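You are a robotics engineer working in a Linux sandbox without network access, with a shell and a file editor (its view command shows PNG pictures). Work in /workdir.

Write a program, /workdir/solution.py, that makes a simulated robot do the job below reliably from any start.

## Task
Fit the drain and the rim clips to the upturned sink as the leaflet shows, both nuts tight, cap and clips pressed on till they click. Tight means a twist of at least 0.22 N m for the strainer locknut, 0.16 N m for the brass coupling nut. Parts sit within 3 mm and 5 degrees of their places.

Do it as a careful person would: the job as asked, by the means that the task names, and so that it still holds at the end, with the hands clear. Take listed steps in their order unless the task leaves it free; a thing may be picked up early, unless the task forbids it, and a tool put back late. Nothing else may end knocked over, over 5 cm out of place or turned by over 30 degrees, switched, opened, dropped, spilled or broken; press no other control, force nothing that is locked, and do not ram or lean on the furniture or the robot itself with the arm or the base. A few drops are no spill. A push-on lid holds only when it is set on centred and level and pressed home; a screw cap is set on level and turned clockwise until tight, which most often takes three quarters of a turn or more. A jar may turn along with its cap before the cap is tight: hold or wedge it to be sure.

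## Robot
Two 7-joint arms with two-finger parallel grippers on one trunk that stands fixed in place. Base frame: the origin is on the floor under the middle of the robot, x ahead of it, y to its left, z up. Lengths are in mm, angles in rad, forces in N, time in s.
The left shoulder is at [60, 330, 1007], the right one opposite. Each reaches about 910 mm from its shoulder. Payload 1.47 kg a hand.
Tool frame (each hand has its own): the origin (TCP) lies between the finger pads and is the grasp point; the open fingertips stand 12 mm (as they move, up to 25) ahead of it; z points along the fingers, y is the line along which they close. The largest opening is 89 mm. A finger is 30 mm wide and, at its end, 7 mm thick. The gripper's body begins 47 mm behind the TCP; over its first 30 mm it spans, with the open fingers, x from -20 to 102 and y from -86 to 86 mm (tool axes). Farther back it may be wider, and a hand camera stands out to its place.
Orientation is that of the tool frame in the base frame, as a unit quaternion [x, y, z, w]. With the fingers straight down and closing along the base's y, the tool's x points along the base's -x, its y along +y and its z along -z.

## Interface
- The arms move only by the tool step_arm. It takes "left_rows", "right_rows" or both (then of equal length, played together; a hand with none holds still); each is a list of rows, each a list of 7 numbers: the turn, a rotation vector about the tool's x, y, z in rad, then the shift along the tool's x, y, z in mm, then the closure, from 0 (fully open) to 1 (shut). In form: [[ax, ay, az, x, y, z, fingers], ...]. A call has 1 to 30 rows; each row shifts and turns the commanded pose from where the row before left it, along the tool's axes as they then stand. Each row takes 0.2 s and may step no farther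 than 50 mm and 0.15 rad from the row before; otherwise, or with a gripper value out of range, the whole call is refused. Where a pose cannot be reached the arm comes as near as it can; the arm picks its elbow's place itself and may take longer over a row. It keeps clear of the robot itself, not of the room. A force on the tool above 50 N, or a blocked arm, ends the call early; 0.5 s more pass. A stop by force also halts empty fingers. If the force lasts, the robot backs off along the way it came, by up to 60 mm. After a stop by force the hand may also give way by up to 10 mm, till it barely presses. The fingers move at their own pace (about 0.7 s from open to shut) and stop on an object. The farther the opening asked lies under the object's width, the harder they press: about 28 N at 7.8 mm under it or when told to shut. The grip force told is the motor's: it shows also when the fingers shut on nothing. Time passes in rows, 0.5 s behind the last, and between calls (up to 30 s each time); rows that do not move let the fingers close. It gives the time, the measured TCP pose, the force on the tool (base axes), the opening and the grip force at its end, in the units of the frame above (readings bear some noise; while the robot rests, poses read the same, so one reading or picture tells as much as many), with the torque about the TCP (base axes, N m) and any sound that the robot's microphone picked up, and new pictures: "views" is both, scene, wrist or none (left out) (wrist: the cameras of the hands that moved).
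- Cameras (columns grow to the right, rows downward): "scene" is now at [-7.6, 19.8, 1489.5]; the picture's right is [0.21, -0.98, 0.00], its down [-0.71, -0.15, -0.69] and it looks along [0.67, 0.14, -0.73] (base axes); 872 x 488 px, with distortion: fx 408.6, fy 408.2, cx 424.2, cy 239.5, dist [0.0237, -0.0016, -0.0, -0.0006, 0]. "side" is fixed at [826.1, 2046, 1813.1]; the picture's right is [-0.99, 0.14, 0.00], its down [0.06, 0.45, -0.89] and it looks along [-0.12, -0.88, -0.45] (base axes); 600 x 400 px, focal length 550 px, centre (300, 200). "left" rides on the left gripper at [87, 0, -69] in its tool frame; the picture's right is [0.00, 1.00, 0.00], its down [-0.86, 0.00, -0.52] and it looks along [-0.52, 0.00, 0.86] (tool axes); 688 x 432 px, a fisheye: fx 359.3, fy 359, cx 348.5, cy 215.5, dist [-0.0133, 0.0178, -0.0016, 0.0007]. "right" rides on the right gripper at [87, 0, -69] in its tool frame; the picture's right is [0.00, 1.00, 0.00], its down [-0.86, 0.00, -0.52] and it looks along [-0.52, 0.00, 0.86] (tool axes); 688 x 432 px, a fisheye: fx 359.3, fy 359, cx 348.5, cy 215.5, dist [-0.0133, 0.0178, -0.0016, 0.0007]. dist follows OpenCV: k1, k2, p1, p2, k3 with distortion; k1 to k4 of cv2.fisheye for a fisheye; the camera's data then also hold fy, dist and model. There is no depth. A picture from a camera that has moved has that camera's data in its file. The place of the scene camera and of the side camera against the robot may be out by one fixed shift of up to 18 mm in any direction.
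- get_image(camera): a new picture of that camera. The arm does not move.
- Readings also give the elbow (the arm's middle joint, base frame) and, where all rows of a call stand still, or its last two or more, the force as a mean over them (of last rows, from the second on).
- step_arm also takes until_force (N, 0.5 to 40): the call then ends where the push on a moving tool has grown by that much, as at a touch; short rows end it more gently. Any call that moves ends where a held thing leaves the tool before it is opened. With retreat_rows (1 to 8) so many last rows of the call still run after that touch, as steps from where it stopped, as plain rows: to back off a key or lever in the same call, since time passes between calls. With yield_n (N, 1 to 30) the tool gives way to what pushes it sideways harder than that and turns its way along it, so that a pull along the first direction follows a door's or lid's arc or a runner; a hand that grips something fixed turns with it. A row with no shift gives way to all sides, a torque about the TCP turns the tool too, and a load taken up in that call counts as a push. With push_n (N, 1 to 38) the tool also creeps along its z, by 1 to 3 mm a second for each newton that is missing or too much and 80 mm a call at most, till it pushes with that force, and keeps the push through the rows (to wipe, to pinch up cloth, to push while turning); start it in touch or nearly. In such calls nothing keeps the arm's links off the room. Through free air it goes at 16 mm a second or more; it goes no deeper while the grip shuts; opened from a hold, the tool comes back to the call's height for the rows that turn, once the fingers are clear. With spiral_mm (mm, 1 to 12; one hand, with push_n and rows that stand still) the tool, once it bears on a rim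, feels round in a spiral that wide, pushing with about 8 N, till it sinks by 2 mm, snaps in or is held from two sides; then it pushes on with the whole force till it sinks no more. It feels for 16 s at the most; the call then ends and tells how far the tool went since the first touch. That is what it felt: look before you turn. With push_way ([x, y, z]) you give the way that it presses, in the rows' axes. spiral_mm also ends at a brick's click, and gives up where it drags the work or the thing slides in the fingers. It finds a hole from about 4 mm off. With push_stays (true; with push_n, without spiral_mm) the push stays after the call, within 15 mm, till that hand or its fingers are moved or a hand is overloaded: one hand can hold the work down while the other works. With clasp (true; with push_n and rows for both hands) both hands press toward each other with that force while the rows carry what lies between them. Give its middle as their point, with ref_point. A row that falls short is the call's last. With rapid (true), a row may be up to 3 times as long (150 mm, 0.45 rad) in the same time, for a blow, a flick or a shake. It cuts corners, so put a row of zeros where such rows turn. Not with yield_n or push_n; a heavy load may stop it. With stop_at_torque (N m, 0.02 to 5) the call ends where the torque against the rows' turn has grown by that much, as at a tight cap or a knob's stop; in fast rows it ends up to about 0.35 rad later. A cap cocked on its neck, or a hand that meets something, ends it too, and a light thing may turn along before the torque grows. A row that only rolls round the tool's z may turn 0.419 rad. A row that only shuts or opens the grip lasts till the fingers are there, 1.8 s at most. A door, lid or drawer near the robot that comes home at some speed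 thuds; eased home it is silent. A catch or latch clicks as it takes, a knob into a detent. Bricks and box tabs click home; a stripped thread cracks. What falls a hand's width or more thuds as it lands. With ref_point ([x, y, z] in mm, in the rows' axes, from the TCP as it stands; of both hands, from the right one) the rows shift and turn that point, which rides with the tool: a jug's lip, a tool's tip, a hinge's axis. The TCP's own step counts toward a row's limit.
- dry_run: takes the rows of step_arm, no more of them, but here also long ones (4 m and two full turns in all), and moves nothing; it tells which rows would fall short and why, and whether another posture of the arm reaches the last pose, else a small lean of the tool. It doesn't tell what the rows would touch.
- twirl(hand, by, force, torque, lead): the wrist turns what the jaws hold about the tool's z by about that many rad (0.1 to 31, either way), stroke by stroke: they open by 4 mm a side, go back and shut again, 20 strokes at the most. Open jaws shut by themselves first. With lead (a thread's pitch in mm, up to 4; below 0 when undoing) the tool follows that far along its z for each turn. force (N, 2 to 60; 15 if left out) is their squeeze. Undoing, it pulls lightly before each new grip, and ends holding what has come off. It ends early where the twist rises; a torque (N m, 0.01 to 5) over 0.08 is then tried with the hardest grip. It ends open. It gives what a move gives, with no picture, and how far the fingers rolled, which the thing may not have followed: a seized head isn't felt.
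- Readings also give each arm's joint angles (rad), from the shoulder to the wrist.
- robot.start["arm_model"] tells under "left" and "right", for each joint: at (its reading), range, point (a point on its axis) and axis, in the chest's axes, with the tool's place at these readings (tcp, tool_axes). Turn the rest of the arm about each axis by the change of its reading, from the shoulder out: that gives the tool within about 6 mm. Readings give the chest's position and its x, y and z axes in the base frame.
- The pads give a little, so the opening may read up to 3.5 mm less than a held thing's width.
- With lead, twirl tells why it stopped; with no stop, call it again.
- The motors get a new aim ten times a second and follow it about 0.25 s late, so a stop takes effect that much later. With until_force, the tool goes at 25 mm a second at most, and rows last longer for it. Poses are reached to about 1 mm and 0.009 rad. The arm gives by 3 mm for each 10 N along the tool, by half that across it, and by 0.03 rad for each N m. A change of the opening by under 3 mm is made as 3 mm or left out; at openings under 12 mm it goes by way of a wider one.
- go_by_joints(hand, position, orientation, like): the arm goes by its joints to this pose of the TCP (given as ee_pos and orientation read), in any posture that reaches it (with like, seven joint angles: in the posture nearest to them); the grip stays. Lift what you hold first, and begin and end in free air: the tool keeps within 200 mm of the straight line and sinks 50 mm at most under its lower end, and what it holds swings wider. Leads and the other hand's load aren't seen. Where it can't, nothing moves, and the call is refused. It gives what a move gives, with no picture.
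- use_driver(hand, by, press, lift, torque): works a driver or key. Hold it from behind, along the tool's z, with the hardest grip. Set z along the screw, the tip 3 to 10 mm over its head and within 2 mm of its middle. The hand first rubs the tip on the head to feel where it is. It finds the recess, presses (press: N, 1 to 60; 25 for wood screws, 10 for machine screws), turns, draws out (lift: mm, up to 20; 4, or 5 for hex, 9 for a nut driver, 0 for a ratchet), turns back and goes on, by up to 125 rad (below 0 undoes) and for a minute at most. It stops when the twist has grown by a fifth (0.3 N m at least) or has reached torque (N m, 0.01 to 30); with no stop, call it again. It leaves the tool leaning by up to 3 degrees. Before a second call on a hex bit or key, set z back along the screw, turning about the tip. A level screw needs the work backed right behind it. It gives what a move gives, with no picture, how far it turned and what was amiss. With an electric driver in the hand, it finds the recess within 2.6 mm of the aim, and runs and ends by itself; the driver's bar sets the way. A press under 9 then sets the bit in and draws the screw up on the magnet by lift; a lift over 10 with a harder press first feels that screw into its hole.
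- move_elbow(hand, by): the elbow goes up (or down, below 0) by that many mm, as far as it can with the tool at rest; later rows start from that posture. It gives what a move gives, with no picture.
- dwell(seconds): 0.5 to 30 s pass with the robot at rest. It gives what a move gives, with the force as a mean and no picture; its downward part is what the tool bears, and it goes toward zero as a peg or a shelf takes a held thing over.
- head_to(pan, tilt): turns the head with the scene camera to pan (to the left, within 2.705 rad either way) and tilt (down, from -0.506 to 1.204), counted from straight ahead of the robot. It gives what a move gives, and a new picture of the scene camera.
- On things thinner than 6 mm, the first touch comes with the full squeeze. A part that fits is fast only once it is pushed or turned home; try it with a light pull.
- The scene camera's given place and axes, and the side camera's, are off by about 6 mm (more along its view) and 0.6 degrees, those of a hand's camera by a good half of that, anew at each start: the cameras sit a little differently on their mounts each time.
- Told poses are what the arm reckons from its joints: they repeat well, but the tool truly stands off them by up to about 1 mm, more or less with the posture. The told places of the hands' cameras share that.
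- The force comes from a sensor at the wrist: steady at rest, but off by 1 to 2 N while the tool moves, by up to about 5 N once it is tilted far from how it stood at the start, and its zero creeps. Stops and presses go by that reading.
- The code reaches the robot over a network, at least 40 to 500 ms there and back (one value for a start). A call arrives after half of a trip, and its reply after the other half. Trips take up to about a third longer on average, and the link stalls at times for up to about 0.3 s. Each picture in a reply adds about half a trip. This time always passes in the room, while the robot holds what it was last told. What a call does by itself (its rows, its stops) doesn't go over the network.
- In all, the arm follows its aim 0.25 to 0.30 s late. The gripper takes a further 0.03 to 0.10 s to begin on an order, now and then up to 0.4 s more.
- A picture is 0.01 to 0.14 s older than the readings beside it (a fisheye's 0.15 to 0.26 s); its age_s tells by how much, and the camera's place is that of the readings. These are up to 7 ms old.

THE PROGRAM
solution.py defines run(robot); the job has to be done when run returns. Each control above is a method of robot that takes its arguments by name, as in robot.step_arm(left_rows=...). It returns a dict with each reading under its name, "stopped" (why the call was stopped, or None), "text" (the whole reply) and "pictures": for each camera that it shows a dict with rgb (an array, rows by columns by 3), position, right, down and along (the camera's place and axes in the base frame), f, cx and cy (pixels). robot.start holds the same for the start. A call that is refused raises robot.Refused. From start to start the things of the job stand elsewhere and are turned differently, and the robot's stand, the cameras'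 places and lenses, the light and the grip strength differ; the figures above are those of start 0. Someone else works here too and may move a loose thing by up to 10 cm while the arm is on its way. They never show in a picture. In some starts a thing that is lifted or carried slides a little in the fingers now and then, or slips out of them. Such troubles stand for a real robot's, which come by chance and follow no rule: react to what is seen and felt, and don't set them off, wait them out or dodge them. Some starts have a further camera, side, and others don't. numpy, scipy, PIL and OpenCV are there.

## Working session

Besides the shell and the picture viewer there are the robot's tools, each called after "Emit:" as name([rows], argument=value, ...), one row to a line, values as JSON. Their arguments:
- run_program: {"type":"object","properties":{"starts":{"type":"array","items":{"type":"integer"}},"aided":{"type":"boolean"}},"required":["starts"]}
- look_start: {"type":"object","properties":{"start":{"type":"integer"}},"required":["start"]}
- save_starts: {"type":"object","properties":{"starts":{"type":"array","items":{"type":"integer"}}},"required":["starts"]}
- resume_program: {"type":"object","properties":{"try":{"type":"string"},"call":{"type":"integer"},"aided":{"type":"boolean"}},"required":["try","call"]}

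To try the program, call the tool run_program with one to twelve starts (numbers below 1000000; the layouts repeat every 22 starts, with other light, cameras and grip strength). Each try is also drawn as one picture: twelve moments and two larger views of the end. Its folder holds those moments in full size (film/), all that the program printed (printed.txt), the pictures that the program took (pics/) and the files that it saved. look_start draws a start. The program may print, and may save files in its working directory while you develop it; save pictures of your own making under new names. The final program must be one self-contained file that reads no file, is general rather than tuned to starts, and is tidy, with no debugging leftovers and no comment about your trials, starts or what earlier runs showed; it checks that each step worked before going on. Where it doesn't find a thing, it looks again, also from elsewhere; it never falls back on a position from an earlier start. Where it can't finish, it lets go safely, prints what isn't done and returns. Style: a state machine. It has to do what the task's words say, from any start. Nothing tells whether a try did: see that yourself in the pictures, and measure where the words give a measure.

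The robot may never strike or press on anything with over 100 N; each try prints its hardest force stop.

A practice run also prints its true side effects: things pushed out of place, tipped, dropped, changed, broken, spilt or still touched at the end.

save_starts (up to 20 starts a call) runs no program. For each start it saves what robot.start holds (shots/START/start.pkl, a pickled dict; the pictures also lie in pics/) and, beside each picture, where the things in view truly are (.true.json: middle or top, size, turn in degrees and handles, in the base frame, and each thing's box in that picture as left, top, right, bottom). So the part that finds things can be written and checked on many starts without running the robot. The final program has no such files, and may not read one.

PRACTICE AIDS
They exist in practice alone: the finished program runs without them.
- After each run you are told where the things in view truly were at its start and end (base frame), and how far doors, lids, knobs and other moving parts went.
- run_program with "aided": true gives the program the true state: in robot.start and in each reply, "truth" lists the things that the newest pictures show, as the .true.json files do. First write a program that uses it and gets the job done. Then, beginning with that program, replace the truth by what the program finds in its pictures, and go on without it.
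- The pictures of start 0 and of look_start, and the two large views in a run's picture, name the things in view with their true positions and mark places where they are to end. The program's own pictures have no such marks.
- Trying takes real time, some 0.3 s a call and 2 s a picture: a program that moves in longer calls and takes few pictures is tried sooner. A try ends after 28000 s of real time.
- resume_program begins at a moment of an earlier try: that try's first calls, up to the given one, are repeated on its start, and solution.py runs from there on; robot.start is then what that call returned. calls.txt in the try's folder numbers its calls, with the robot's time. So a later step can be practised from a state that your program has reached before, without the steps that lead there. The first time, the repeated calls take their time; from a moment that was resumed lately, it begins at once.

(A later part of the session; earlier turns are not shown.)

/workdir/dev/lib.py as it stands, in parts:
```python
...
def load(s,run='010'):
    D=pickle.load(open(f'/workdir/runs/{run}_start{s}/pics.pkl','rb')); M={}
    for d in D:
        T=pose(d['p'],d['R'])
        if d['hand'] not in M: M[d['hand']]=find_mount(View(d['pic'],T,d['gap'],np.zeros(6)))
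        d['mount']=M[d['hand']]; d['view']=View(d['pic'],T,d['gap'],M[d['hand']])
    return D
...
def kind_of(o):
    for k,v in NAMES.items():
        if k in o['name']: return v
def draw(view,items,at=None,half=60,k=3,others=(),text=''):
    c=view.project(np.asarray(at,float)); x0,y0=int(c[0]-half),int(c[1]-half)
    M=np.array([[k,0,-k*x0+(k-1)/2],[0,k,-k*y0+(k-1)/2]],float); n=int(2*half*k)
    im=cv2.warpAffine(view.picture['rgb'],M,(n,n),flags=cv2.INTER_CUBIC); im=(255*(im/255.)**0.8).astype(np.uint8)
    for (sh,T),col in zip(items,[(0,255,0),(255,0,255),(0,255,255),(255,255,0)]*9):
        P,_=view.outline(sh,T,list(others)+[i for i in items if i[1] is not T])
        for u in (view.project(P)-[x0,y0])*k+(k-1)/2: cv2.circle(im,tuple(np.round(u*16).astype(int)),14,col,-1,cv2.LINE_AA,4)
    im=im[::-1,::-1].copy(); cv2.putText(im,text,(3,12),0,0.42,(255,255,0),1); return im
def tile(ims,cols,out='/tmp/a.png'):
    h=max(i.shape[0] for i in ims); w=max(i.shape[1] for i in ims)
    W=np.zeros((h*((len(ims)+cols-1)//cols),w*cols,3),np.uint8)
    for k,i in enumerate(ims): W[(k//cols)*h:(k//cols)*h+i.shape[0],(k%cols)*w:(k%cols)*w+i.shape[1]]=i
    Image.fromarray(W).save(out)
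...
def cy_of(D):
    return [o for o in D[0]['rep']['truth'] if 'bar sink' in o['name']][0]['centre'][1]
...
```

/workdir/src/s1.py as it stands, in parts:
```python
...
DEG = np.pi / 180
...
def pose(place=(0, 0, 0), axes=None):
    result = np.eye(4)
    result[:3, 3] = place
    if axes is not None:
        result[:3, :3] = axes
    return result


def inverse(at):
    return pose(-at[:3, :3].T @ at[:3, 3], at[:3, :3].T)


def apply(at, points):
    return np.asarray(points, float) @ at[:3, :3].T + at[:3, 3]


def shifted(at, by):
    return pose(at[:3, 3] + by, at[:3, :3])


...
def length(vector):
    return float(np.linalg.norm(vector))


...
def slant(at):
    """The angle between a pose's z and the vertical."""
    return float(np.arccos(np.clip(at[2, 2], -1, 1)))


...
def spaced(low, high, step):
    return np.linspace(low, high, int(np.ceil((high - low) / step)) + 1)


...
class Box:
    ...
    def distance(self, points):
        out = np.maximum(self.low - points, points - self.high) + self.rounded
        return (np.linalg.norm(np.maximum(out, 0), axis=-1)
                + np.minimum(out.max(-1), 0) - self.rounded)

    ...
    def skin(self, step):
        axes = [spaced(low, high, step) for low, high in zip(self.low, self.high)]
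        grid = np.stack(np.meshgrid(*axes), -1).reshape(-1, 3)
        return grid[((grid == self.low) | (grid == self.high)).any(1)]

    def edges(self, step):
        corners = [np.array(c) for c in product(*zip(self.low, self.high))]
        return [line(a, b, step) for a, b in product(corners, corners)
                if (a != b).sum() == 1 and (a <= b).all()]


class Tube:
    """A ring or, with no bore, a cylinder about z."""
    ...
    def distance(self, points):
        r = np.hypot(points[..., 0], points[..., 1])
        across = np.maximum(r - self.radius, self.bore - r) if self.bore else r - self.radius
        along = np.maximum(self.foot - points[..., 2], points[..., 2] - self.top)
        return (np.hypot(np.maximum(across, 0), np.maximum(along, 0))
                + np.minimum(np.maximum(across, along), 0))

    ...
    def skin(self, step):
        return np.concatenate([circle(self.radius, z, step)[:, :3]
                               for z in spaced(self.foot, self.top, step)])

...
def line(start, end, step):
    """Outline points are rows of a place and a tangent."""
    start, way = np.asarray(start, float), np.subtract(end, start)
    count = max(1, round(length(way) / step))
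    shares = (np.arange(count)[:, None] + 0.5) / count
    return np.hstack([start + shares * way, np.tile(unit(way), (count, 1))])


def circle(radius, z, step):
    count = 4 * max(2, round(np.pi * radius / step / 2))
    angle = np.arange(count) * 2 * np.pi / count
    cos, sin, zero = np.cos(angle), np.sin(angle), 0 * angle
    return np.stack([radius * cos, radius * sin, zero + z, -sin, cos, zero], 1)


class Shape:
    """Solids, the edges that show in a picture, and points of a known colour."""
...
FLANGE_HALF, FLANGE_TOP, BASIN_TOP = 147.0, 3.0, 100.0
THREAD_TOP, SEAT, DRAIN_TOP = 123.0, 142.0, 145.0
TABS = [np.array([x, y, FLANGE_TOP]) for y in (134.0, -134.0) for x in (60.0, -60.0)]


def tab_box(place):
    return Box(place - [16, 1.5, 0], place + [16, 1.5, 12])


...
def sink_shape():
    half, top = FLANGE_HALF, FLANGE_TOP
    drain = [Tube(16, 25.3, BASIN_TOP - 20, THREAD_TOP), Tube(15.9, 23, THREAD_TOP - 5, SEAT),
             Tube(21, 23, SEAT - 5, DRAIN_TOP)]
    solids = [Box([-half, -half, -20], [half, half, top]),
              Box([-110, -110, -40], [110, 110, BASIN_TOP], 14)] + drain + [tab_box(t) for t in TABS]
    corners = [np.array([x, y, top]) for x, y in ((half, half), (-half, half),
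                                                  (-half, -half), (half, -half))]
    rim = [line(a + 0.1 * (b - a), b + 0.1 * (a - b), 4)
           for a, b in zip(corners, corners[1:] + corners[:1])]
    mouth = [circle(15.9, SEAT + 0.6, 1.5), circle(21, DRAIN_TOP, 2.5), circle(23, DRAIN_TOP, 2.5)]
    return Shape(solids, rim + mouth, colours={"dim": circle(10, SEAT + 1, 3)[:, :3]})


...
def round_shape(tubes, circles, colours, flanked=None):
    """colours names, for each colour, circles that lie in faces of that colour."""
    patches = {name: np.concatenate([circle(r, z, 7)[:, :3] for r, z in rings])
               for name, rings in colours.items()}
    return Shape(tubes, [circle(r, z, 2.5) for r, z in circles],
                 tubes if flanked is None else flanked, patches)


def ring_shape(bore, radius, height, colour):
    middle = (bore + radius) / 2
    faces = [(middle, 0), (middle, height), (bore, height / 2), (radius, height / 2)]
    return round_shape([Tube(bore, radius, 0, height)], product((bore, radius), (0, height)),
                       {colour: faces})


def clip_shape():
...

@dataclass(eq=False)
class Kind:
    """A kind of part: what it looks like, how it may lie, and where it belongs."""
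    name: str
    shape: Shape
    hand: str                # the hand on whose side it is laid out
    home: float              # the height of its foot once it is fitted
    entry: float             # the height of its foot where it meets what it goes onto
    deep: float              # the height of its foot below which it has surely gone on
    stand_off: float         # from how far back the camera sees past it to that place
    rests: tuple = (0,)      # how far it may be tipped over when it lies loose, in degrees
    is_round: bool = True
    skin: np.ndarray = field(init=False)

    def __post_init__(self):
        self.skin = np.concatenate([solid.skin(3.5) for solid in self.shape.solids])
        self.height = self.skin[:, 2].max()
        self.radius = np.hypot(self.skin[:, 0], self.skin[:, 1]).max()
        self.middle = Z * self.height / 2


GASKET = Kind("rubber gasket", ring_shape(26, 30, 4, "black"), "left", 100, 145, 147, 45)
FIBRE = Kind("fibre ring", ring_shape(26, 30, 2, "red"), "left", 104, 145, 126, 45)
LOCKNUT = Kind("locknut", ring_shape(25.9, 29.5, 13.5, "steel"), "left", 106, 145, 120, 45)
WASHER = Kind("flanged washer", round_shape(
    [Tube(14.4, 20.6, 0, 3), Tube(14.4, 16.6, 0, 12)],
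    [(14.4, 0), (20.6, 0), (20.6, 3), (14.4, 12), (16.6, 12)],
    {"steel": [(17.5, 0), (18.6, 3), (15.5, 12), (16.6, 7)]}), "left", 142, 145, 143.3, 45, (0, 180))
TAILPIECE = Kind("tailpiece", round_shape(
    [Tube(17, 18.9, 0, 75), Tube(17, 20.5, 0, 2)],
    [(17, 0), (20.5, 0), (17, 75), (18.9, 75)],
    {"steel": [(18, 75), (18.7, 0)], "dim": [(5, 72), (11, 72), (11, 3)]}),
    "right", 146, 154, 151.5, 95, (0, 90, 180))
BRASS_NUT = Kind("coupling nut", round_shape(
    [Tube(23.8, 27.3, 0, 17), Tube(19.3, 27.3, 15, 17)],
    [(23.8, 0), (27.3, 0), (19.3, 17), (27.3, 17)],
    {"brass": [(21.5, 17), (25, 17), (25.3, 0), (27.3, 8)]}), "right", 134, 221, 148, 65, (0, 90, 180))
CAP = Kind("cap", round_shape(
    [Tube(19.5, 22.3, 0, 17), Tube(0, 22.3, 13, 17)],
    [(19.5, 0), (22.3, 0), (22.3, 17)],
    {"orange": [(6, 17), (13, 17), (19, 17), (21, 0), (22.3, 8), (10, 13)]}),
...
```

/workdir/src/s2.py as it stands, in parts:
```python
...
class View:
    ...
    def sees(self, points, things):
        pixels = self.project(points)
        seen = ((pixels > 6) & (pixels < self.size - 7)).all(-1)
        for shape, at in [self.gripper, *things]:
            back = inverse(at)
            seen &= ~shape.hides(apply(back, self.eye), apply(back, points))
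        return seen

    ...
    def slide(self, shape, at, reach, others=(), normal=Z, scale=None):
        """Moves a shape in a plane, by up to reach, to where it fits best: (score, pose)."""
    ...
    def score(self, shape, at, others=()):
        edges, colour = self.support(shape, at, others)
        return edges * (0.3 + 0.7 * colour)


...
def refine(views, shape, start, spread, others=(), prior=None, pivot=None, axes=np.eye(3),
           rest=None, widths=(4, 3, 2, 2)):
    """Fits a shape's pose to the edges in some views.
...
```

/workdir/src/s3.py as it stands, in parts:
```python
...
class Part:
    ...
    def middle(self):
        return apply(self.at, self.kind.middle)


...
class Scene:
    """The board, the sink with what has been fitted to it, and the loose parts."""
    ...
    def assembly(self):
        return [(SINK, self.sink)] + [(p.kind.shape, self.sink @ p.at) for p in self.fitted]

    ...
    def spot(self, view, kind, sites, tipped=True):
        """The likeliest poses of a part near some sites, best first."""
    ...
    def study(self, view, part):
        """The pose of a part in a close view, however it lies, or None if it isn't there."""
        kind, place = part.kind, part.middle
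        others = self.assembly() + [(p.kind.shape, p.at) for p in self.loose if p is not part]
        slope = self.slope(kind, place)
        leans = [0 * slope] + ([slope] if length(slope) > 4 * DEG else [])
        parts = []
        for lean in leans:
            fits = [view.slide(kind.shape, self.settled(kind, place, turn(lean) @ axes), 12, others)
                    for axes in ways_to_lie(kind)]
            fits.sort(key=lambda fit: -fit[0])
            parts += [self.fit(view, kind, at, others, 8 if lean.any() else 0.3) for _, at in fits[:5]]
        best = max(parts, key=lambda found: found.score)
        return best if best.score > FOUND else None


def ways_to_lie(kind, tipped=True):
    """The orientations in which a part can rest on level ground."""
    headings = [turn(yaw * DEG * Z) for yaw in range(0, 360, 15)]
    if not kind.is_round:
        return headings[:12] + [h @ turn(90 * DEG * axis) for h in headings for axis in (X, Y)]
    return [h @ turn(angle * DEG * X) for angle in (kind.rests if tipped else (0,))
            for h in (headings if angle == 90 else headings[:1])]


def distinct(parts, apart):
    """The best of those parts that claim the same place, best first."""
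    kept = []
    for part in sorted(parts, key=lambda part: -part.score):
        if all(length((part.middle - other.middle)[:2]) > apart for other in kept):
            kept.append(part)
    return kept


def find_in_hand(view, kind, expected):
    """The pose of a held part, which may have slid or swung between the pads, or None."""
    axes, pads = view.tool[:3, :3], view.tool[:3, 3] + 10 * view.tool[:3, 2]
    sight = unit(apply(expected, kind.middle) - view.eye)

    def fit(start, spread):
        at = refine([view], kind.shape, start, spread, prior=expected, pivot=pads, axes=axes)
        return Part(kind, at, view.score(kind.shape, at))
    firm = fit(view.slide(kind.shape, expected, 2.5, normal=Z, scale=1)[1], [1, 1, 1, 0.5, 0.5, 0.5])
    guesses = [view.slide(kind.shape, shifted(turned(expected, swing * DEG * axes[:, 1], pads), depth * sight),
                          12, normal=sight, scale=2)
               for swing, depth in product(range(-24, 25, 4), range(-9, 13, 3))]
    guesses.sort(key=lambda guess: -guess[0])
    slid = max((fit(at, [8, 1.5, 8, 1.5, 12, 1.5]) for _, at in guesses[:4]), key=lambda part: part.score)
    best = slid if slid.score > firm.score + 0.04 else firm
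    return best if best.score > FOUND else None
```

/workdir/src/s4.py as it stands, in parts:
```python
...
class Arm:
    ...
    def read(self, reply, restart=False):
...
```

```bash
cd /workdir; python3 - <<'E'
s=open('src/s1.py').read()
a=s.index('@dataclass(eq=False)\nclass Kind')
s=s[:a]+'''@dataclass(eq=False)
class Kind:
    """A kind of part: what it looks like, how it may lie, and where it belongs."""
    name: str
    shape: Shape
    hand: str                # the hand on whose side it is laid out
    home: float              # the height of its foot once it is fitted
    entry: float             # the height of its foot where it meets what it goes onto
    deep: float              # the height of its foot below which it has surely gone on
    stand_off: float         # from how far back the camera sees past it to that place
    rests: tuple = (0,)      # how far it may be tipped over when it lies loose, in degrees
    is_round: bool = True
    skin: np.ndarray = field(init=False)

    def __post_init__(self):
        self.skin = np.concatenate([solid.skin(3.5) for solid in self.shape.solids])
        self.height = self.skin[:, 2].max()
        self.radius = np.hypot(self.skin[:, 0], self.skin[:, 1]).max()
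        self.middle = Z * self.height / 2


GASKET = Kind("rubber gasket", ring_shape(26, 30, 4, "black"), "left", 100, 145, 147, 60)
FIBRE = Kind("fibre ring", ring_shape(26, 30, 2, "red"), "left", 104, 145, 120, 60)
LOCKNUT = Kind("locknut", ring_shape(25.9, 29.5, 13.5, "steel"), "left", 106, 145, 120, 60)
WASHER = Kind("flanged washer", round_shape(
    [Tube(14.4, 20.6, 0, 3), Tube(14.4, 16.6, 0, 12)],
    [(14.4, 0), (20.6, 0), (20.6, 3), (14.4, 12), (16.6, 12)],
    {"steel": [(17.5, 0), (18.6, 3), (15.5, 12), (16.6, 7)]}), "left", 142, 145, 143.3, 55, (0, 180))
TAILPIECE = Kind("tailpiece", round_shape(
    [Tube(17, 18.9, 0, 75), Tube(17, 20.5, 0, 2)],
    [(17, 0), (20.5, 0), (17, 75), (18.9, 75)],
    {"steel": [(18, 75), (18.7, 0)], "dim": [(5, 72), (11, 72), (11, 3)]}),
    "right", 146, 154, 151.5, 95, (0, 90, 180))
BRASS_NUT = Kind("coupling nut", round_shape(
    [Tube(23.8, 27.3, 0, 17), Tube(19.3, 27.3, 15, 17)],
    [(23.8, 0), (27.3, 0), (19.3, 17), (27.3, 17)],
    {"brass": [(21.5, 17), (25, 17), (25.3, 0), (27.3, 8)]}), "right", 134, 221, 148, 65, (0, 90, 180))
CAP = Kind("cap", round_shape(
    [Tube(19.5, 22.3, 0, 17), Tube(0, 22.3, 13, 17)],
    [(19.5, 0), (22.3, 0), (22.3, 17)],
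    {"orange": [(6, 17), (13, 17), (19, 17), (21, 0), (22.3, 8), (10, 13)]}),
    "right", 208, 221, 213, 65, (0, 90, 180))
CLIP = Kind("rim clip", clip_shape(), "", FLANGE_TOP, 15, 10, 32, is_round=False)
DRAIN_PARTS = [GASKET, FIBRE, LOCKNUT, WASHER, TAILPIECE, BRASS_NUT, CAP]


def landmark(kind, place):
    """The edges, in the sink's frame, of what a part goes onto at a place."""
    if kind is CLIP:
        rim = np.array([place[0], np.sign(place[1]) * FLANGE_HALF, FLANGE_TOP])
        return Shape([], tab_box(place).edges(2) + [line(rim - 50 * X, rim + 50 * X, 3)])
    if kind is TAILPIECE:
        rims = [(14.4, kind.entry), (16.6, kind.entry), (23, DRAIN_TOP)]
    elif kind.entry > DRAIN_TOP:
        rims = [(17, kind.entry), (18.9, kind.entry)]
    else:
        rims = MOUTH
    return Shape([], [circle(radius, z, 1.5) for radius, z in rims])
'''
s=s.replace("THREAD_TOP, SEAT, DRAIN_TOP = 123.0, 142.0, 145.0\n","THREAD_TOP, SEAT, DRAIN_TOP = 123.0, 142.0, 145.0\nMOUTH = [(15.9, SEAT + 0.6), (21, DRAIN_TOP), (23, DRAIN_TOP)]    # radius and height of its rims\n")
s=s.replace("    mouth = [circle(15.9, SEAT + 0.6, 1.5), circle(21, DRAIN_TOP, 2.5), circle(23, DRAIN_TOP, 2.5)]\n","    mouth = [circle(radius, z, 2) for radius, z in MOUTH]\n")
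s=s.replace("TABS = [np.array([x, y, FLANGE_TOP]) for y in (134.0, -134.0) for x in (60.0, -60.0)]","TABS = [np.array([x, y, FLANGE_TOP]) for y in (-134.0, 134.0) for x in (60.0, -60.0)]")
open('src/s1.py','w').write(s)

s=open('src/s3.py').read()
s=s.replace('''        return best if best.score > FOUND else None


def ways_to_lie''','''        return best if best.score > FOUND else None

    def survey(self, view, kinds, sites, tipped):
        """Renews the list of loose parts, as far as a view shows them."""
        others = self.assembly()
        self.loose = [p for p in self.loose if not view.sees(p.middle[None], others)[0]
                      or view.score(p.kind.shape, p.at, others) > 0.6 * FOUND]
        for kind in kinds:
            for part in self.spot(view, kind, sites, tipped)[:4 if kind is CLIP else 1]:
                rivals = [p for p in self.loose if overlap(p, part)]
                if part.score > FOUND and all(outdoes(part, p) for p in rivals):
                    self.loose = [p for p in self.loose if p not in rivals] + [part]

    def sight(self, view, kind, home, doubt, others=()):
        """Corrects the sink's pose, known within doubt, by what a part goes onto. Tells if that is seen."""
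        shape, pivot = landmark(kind, home[:3, 3]), apply(self.sink, home[:3, 3])
        before, at = self.sink, self.sink
        if doubt > 1.5:
            at = view.slide(shape, at, 2 * doubt, [*self.assembly(), *others], scale=1)[1]
        for widths in ((3, 2), (2, 2)):
            self.sink = at
            at = refine([view], shape, at, [doubt, doubt, 0.5, 0.01, 0.01, 0.01 if kind.is_round else 0.5],
                        [*self.assembly(), *others], before, pivot, widths=widths)
        seen = view.score(shape, at, [*self.assembly(), *others]) > FOUND
        self.sink = shifted(at, (before[2, 3] - at[2, 3]) * Z) if seen else before
        return seen

    def on_place(self, view, kind, home):
        """A part that has been set on its place, however far down it has gone, or None."""
        others, parts = self.assembly(), []
        places = [shifted(self.sink @ home, rise * Z) for rise in spaced(0, kind.entry - kind.home, 2)]
        fits = [(*view.slide(kind.shape, at, 2.5, others, scale=1), at) for at in places]
        fits.sort(key=lambda fit: -fit[0])
        for _, start, prior in fits[:4]:
            at = refine([view], kind.shape, start, [1, 1, 4, 3, 3, 2], others, prior, widths=(3, 2, 2))
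            parts.append(Part(kind, at, view.score(kind.shape, at, others)))
        best = max(parts, key=lambda part: part.score)
        return best if best.score > FOUND else None


def overlap(part, other):
    return any(a.kind.shape.distance(apply(inverse(a.at) @ b.at, b.kind.skin)).min() < -0.5
               or length((a.middle - b.middle)[:2]) < 15 for a, b in ((part, other), (other, part)))


def outdoes(part, rival):
    """Of two fits in one place, a ring or a tube counts for more than a clip, whose edges are few."""
    return part.kind is rival.kind or (part.score + 0.2 * part.kind.is_round
                                       > rival.score + 0.2 * rival.kind.is_round)


def ways_to_lie''')
open('src/s3.py','w').write(s)
E
cat > /tmp/t10.py <<'E'
exec(open('/workdir/dev/lib.py').read())
ims=[]
def tr(d,k):
    return [o for o in d['rep']['truth'] if kind_of(o) is k and abs(o['centre'][0]-710)<80 and abs(o['centre'][1]-cy)<145]
tests={'gasket dropped':(GASKET,[]),'gasket pushed':(GASKET,[]),'fiber on':(FIBRE,[GASKET]),'locknut on':(LOCKNUT,[GASKET,FIBRE]),'washer on':(WASHER,[]),'washer':(WASHER,[]),'tail on':(TAILPIECE,[WASHER]),'brass on':(BRASS_NUT,[WASHER,TAILPIECE]),'pre stroke':(BRASS_NUT,[WASHER,TAILPIECE]),'brass done':(BRASS_NUT,[WASHER,TAILPIECE]),'cap on':(CAP,[WASHER,TAILPIECE,BRASS_NUT]),'left':(CLIP,[]),'end':(CLIP,[])}
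for s in (0,3,1,2,8,7,15):
    D=load(s); cy=cy_of(D)
    for d in D:
        todo=[tests[d['tag']]] if d['tag'] in tests else [(k,[]) for k in(GASKET,FIBRE,LOCKNUT,WASHER,TAILPIECE)] if d['tag']=='drain' else []
        for k,fit in todo:
            sk=[o for o in d['rep']['truth'] if 'bar sink' in o['name']]; c=sk[0]['centre'] if sk else [710,cy]
            S=Scene(pose([c[0],c[1],752])); S.fitted=[Part(f,pose(f.home*Z)) for f in fit]; home=pose(TABS[0] if k is CLIP else k.home*Z)
            FOUND=0.0; t=time.time(); p=S.on_place(d['view'],k,home); t=time.time()-t
            o=tr(d,k); print(s,d['tag'],k.name,'score %.2f'%p.score,'mid',p.middle,'slant %.1f'%(slant(p.at)/DEG),'truth',o and (o[0]['centre'],o[0]['tilt']),'%.1fs'%t)
            if d['tag']!='drain': ims.append(draw(d['view'],[(k.shape,p.at)],p.middle,110,1,S.assembly(),'%d %s'%(s,d['tag'])))
tile(ims,7)
E
python3 /tmp/t10.py
```

```text
0 gasket dropped rubber gasket score 0.76 mid [708.82 130.63 874.5 ] slant 2.2 truth ([710.0, 131.0, 875.0], 3) 0.5s
0 gasket pushed rubber gasket score 0.81 mid [709.51 130.49 875.11] slant 0.3 truth ([710.0, 131.0, 875.0], 1) 0.5s
0 gasket pushed rubber gasket score 0.78 mid [710.1  130.99 874.58] slant 0.4 truth ([711.0, 131.0, 874.0], 1) 0.5s
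0 fiber on fibre ring score 0.68 mid [709.48 130.14 877.81] slant 1.6 truth ([710.0, 131.0, 878.0], 0) 0.5s
0 locknut on locknut score 0.77 mid [709.22 131.22 882.72] slant 3.4 truth ([709.0, 132.0, 883.0], 4) 0.5s
3 gasket dropped rubber gasket score 0.75 mid [709.92  79.67 872.58] slant 0.9 truth ([710.0, 79.0, 874.0], 1) 0.4s
3 gasket pushed rubber gasket score 0.75 mid [710.66  79.58 871.27] slant 1.3 truth ([711.0, 79.0, 873.0], 0) 0.4s
3 gasket pushed rubber gasket score 0.74 mid [710.99  79.5  871.62] slant 2.2 truth ([711.0, 79.0, 871.0], 0) 0.4s
3 fiber on fibre ring score 0.68 mid [711.41  80.96 874.89] slant 1.5 truth ([711.0, 81.0, 874.0], 2) 0.4s
3 locknut on locknut score 0.79 mid [711.43  80.16 865.67] slant 3.3 truth ([710.0, 80.0, 865.0], 0) 0.4s
1 drain rubber gasket score 0.15 mid [710.31 129.91 871.49] slant 0.9 truth [] 0.4s
1 drain fibre ring score 0.15 mid [709.95 129.98 872.47] slant 0.6 truth [] 0.1s
1 drain locknut score 0.46 mid [707.76 127.3  864.7 ] slant 3.8 truth [] 0.1s
1 drain flanged washer score 0.39 mid [711.56 131.52 901.97] slant 2.5 truth [] 0.1s
1 drain tailpiece score 0.32 mid [708.12 128.3  938.92] slant 2.1 truth [] 0.1s
1 washer on flanged washer score 0.89 mid [712.4  130.25 899.64] slant 0.8 truth ([713.0, 130.0, 900.0], 0) 0.4s
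1 washer flanged washer score 0.83 mid [712.66 130.91 899.18] slant 1.5 truth ([713.0, 130.0, 900.0], 0) 0.3s
1 tail on tailpiece score 0.86 mid [712.18 130.55 936.31] slant 0.2 truth ([713.0, 130.0, 935.0], 0) 0.4s
1 brass on coupling nut score 0.69 mid [711.28 129.85 905.43] slant 0.8 truth ([712.0, 129.0, 904.0], 0) 0.6s
1 pre stroke coupling nut score 0.83 mid [711.95 129.35 903.28] slant 0.7 truth ([712.0, 129.0, 904.0], 0) 0.5s
1 brass done coupling nut score 0.64 mid [710.6  132.17 896.2 ] slant 0.7 truth ([711.0, 131.0, 895.0], 0) 0.5s
1 cap on cap score 0.50 mid [714.02 130.89 971.22] slant 4.2 truth ([717.0, 132.0, 975.0], 30) 0.4s
2 drain rubber gasket score 0.10 mid [708.99 128.51 861.66] slant 2.3 truth [] 0.4s
2 drain fibre ring score 0.14 mid [710.82 129.92 872.31] slant 3.3 truth [] 0.1s
2 drain locknut score 0.37 mid [708.35 126.96 867.21] slant 1.2 truth [] 0.1s
2 drain flanged washer score 0.32 mid [711.44 131.66 901.72] slant 3.3 truth [] 0.1s
2 drain tailpiece score 0.12 mid [711.04 128.18 941.58] slant 0.7 truth [] 0.1s
2 washer on flanged washer score 0.79 mid [709.37 130.44 899.38] slant 0.1 truth ([710.0, 130.0, 900.0], 0) 0.3s
2 washer flanged washer score 0.85 mid [709.83 130.66 897.99] slant 0.6 truth ([710.0, 130.0, 900.0], 0) 0.3s
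2 tail on tailpiece score 0.80 mid [712.6  129.83 942.26] slant 2.1 truth ([713.0, 130.0, 943.0], 3) 0.4s
8 drain rubber gasket score 0.14 mid [710.63  79.16 868.15] slant 3.1 truth [] 0.4s
8 drain fibre ring score 0.14 mid [710.75  79.21 868.52] slant 3.1 truth [] 0.1s
8 drain locknut score 0.41 mid [709.4   79.26 866.98] slant 1.1 truth [] 0.1s
8 drain flanged washer score 0.36 mid [711.76  80.73 901.16] slant 3.6 truth [] 0.0s
8 drain tailpiece score 0.23 mid [711.54  81.73 934.86] slant 0.6 truth [] 0.1s
8 washer on flanged washer score 0.79 mid [707.25  78.79 899.05] slant 0.4 truth ([707.0, 79.0, 900.0], 0) 0.3s
8 washer flanged washer score 0.83 mid [707.17  79.7  897.82] slant 0.4 truth ([707.0, 79.0, 900.0], 0) 0.3s
8 tail on tailpiece score 0.18 mid [706.85  78.42 941.75] slant 1.4 truth [] 0.3s
7 left rim clip score 0.84 mid [772.39  -5.26 776.12] slant 1.5 truth ([773.0, -5.0, 776.0], 0) 0.3s
7 end rim clip score 0.74 mid [772.23  -4.93 776.08] slant 0.9 truth ([773.0, -5.0, 776.0], 0) 0.4s
15 left rim clip score 0.77 mid [768.44  -3.68 771.66] slant 0.6 truth ([768.0, -5.0, 776.0], 0) 0.4s
15 end rim clip score 0.77 mid [767.87  -4.19 774.69] slant 1.4 truth ([768.0, -5.0, 776.0], 0) 0.4s
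```

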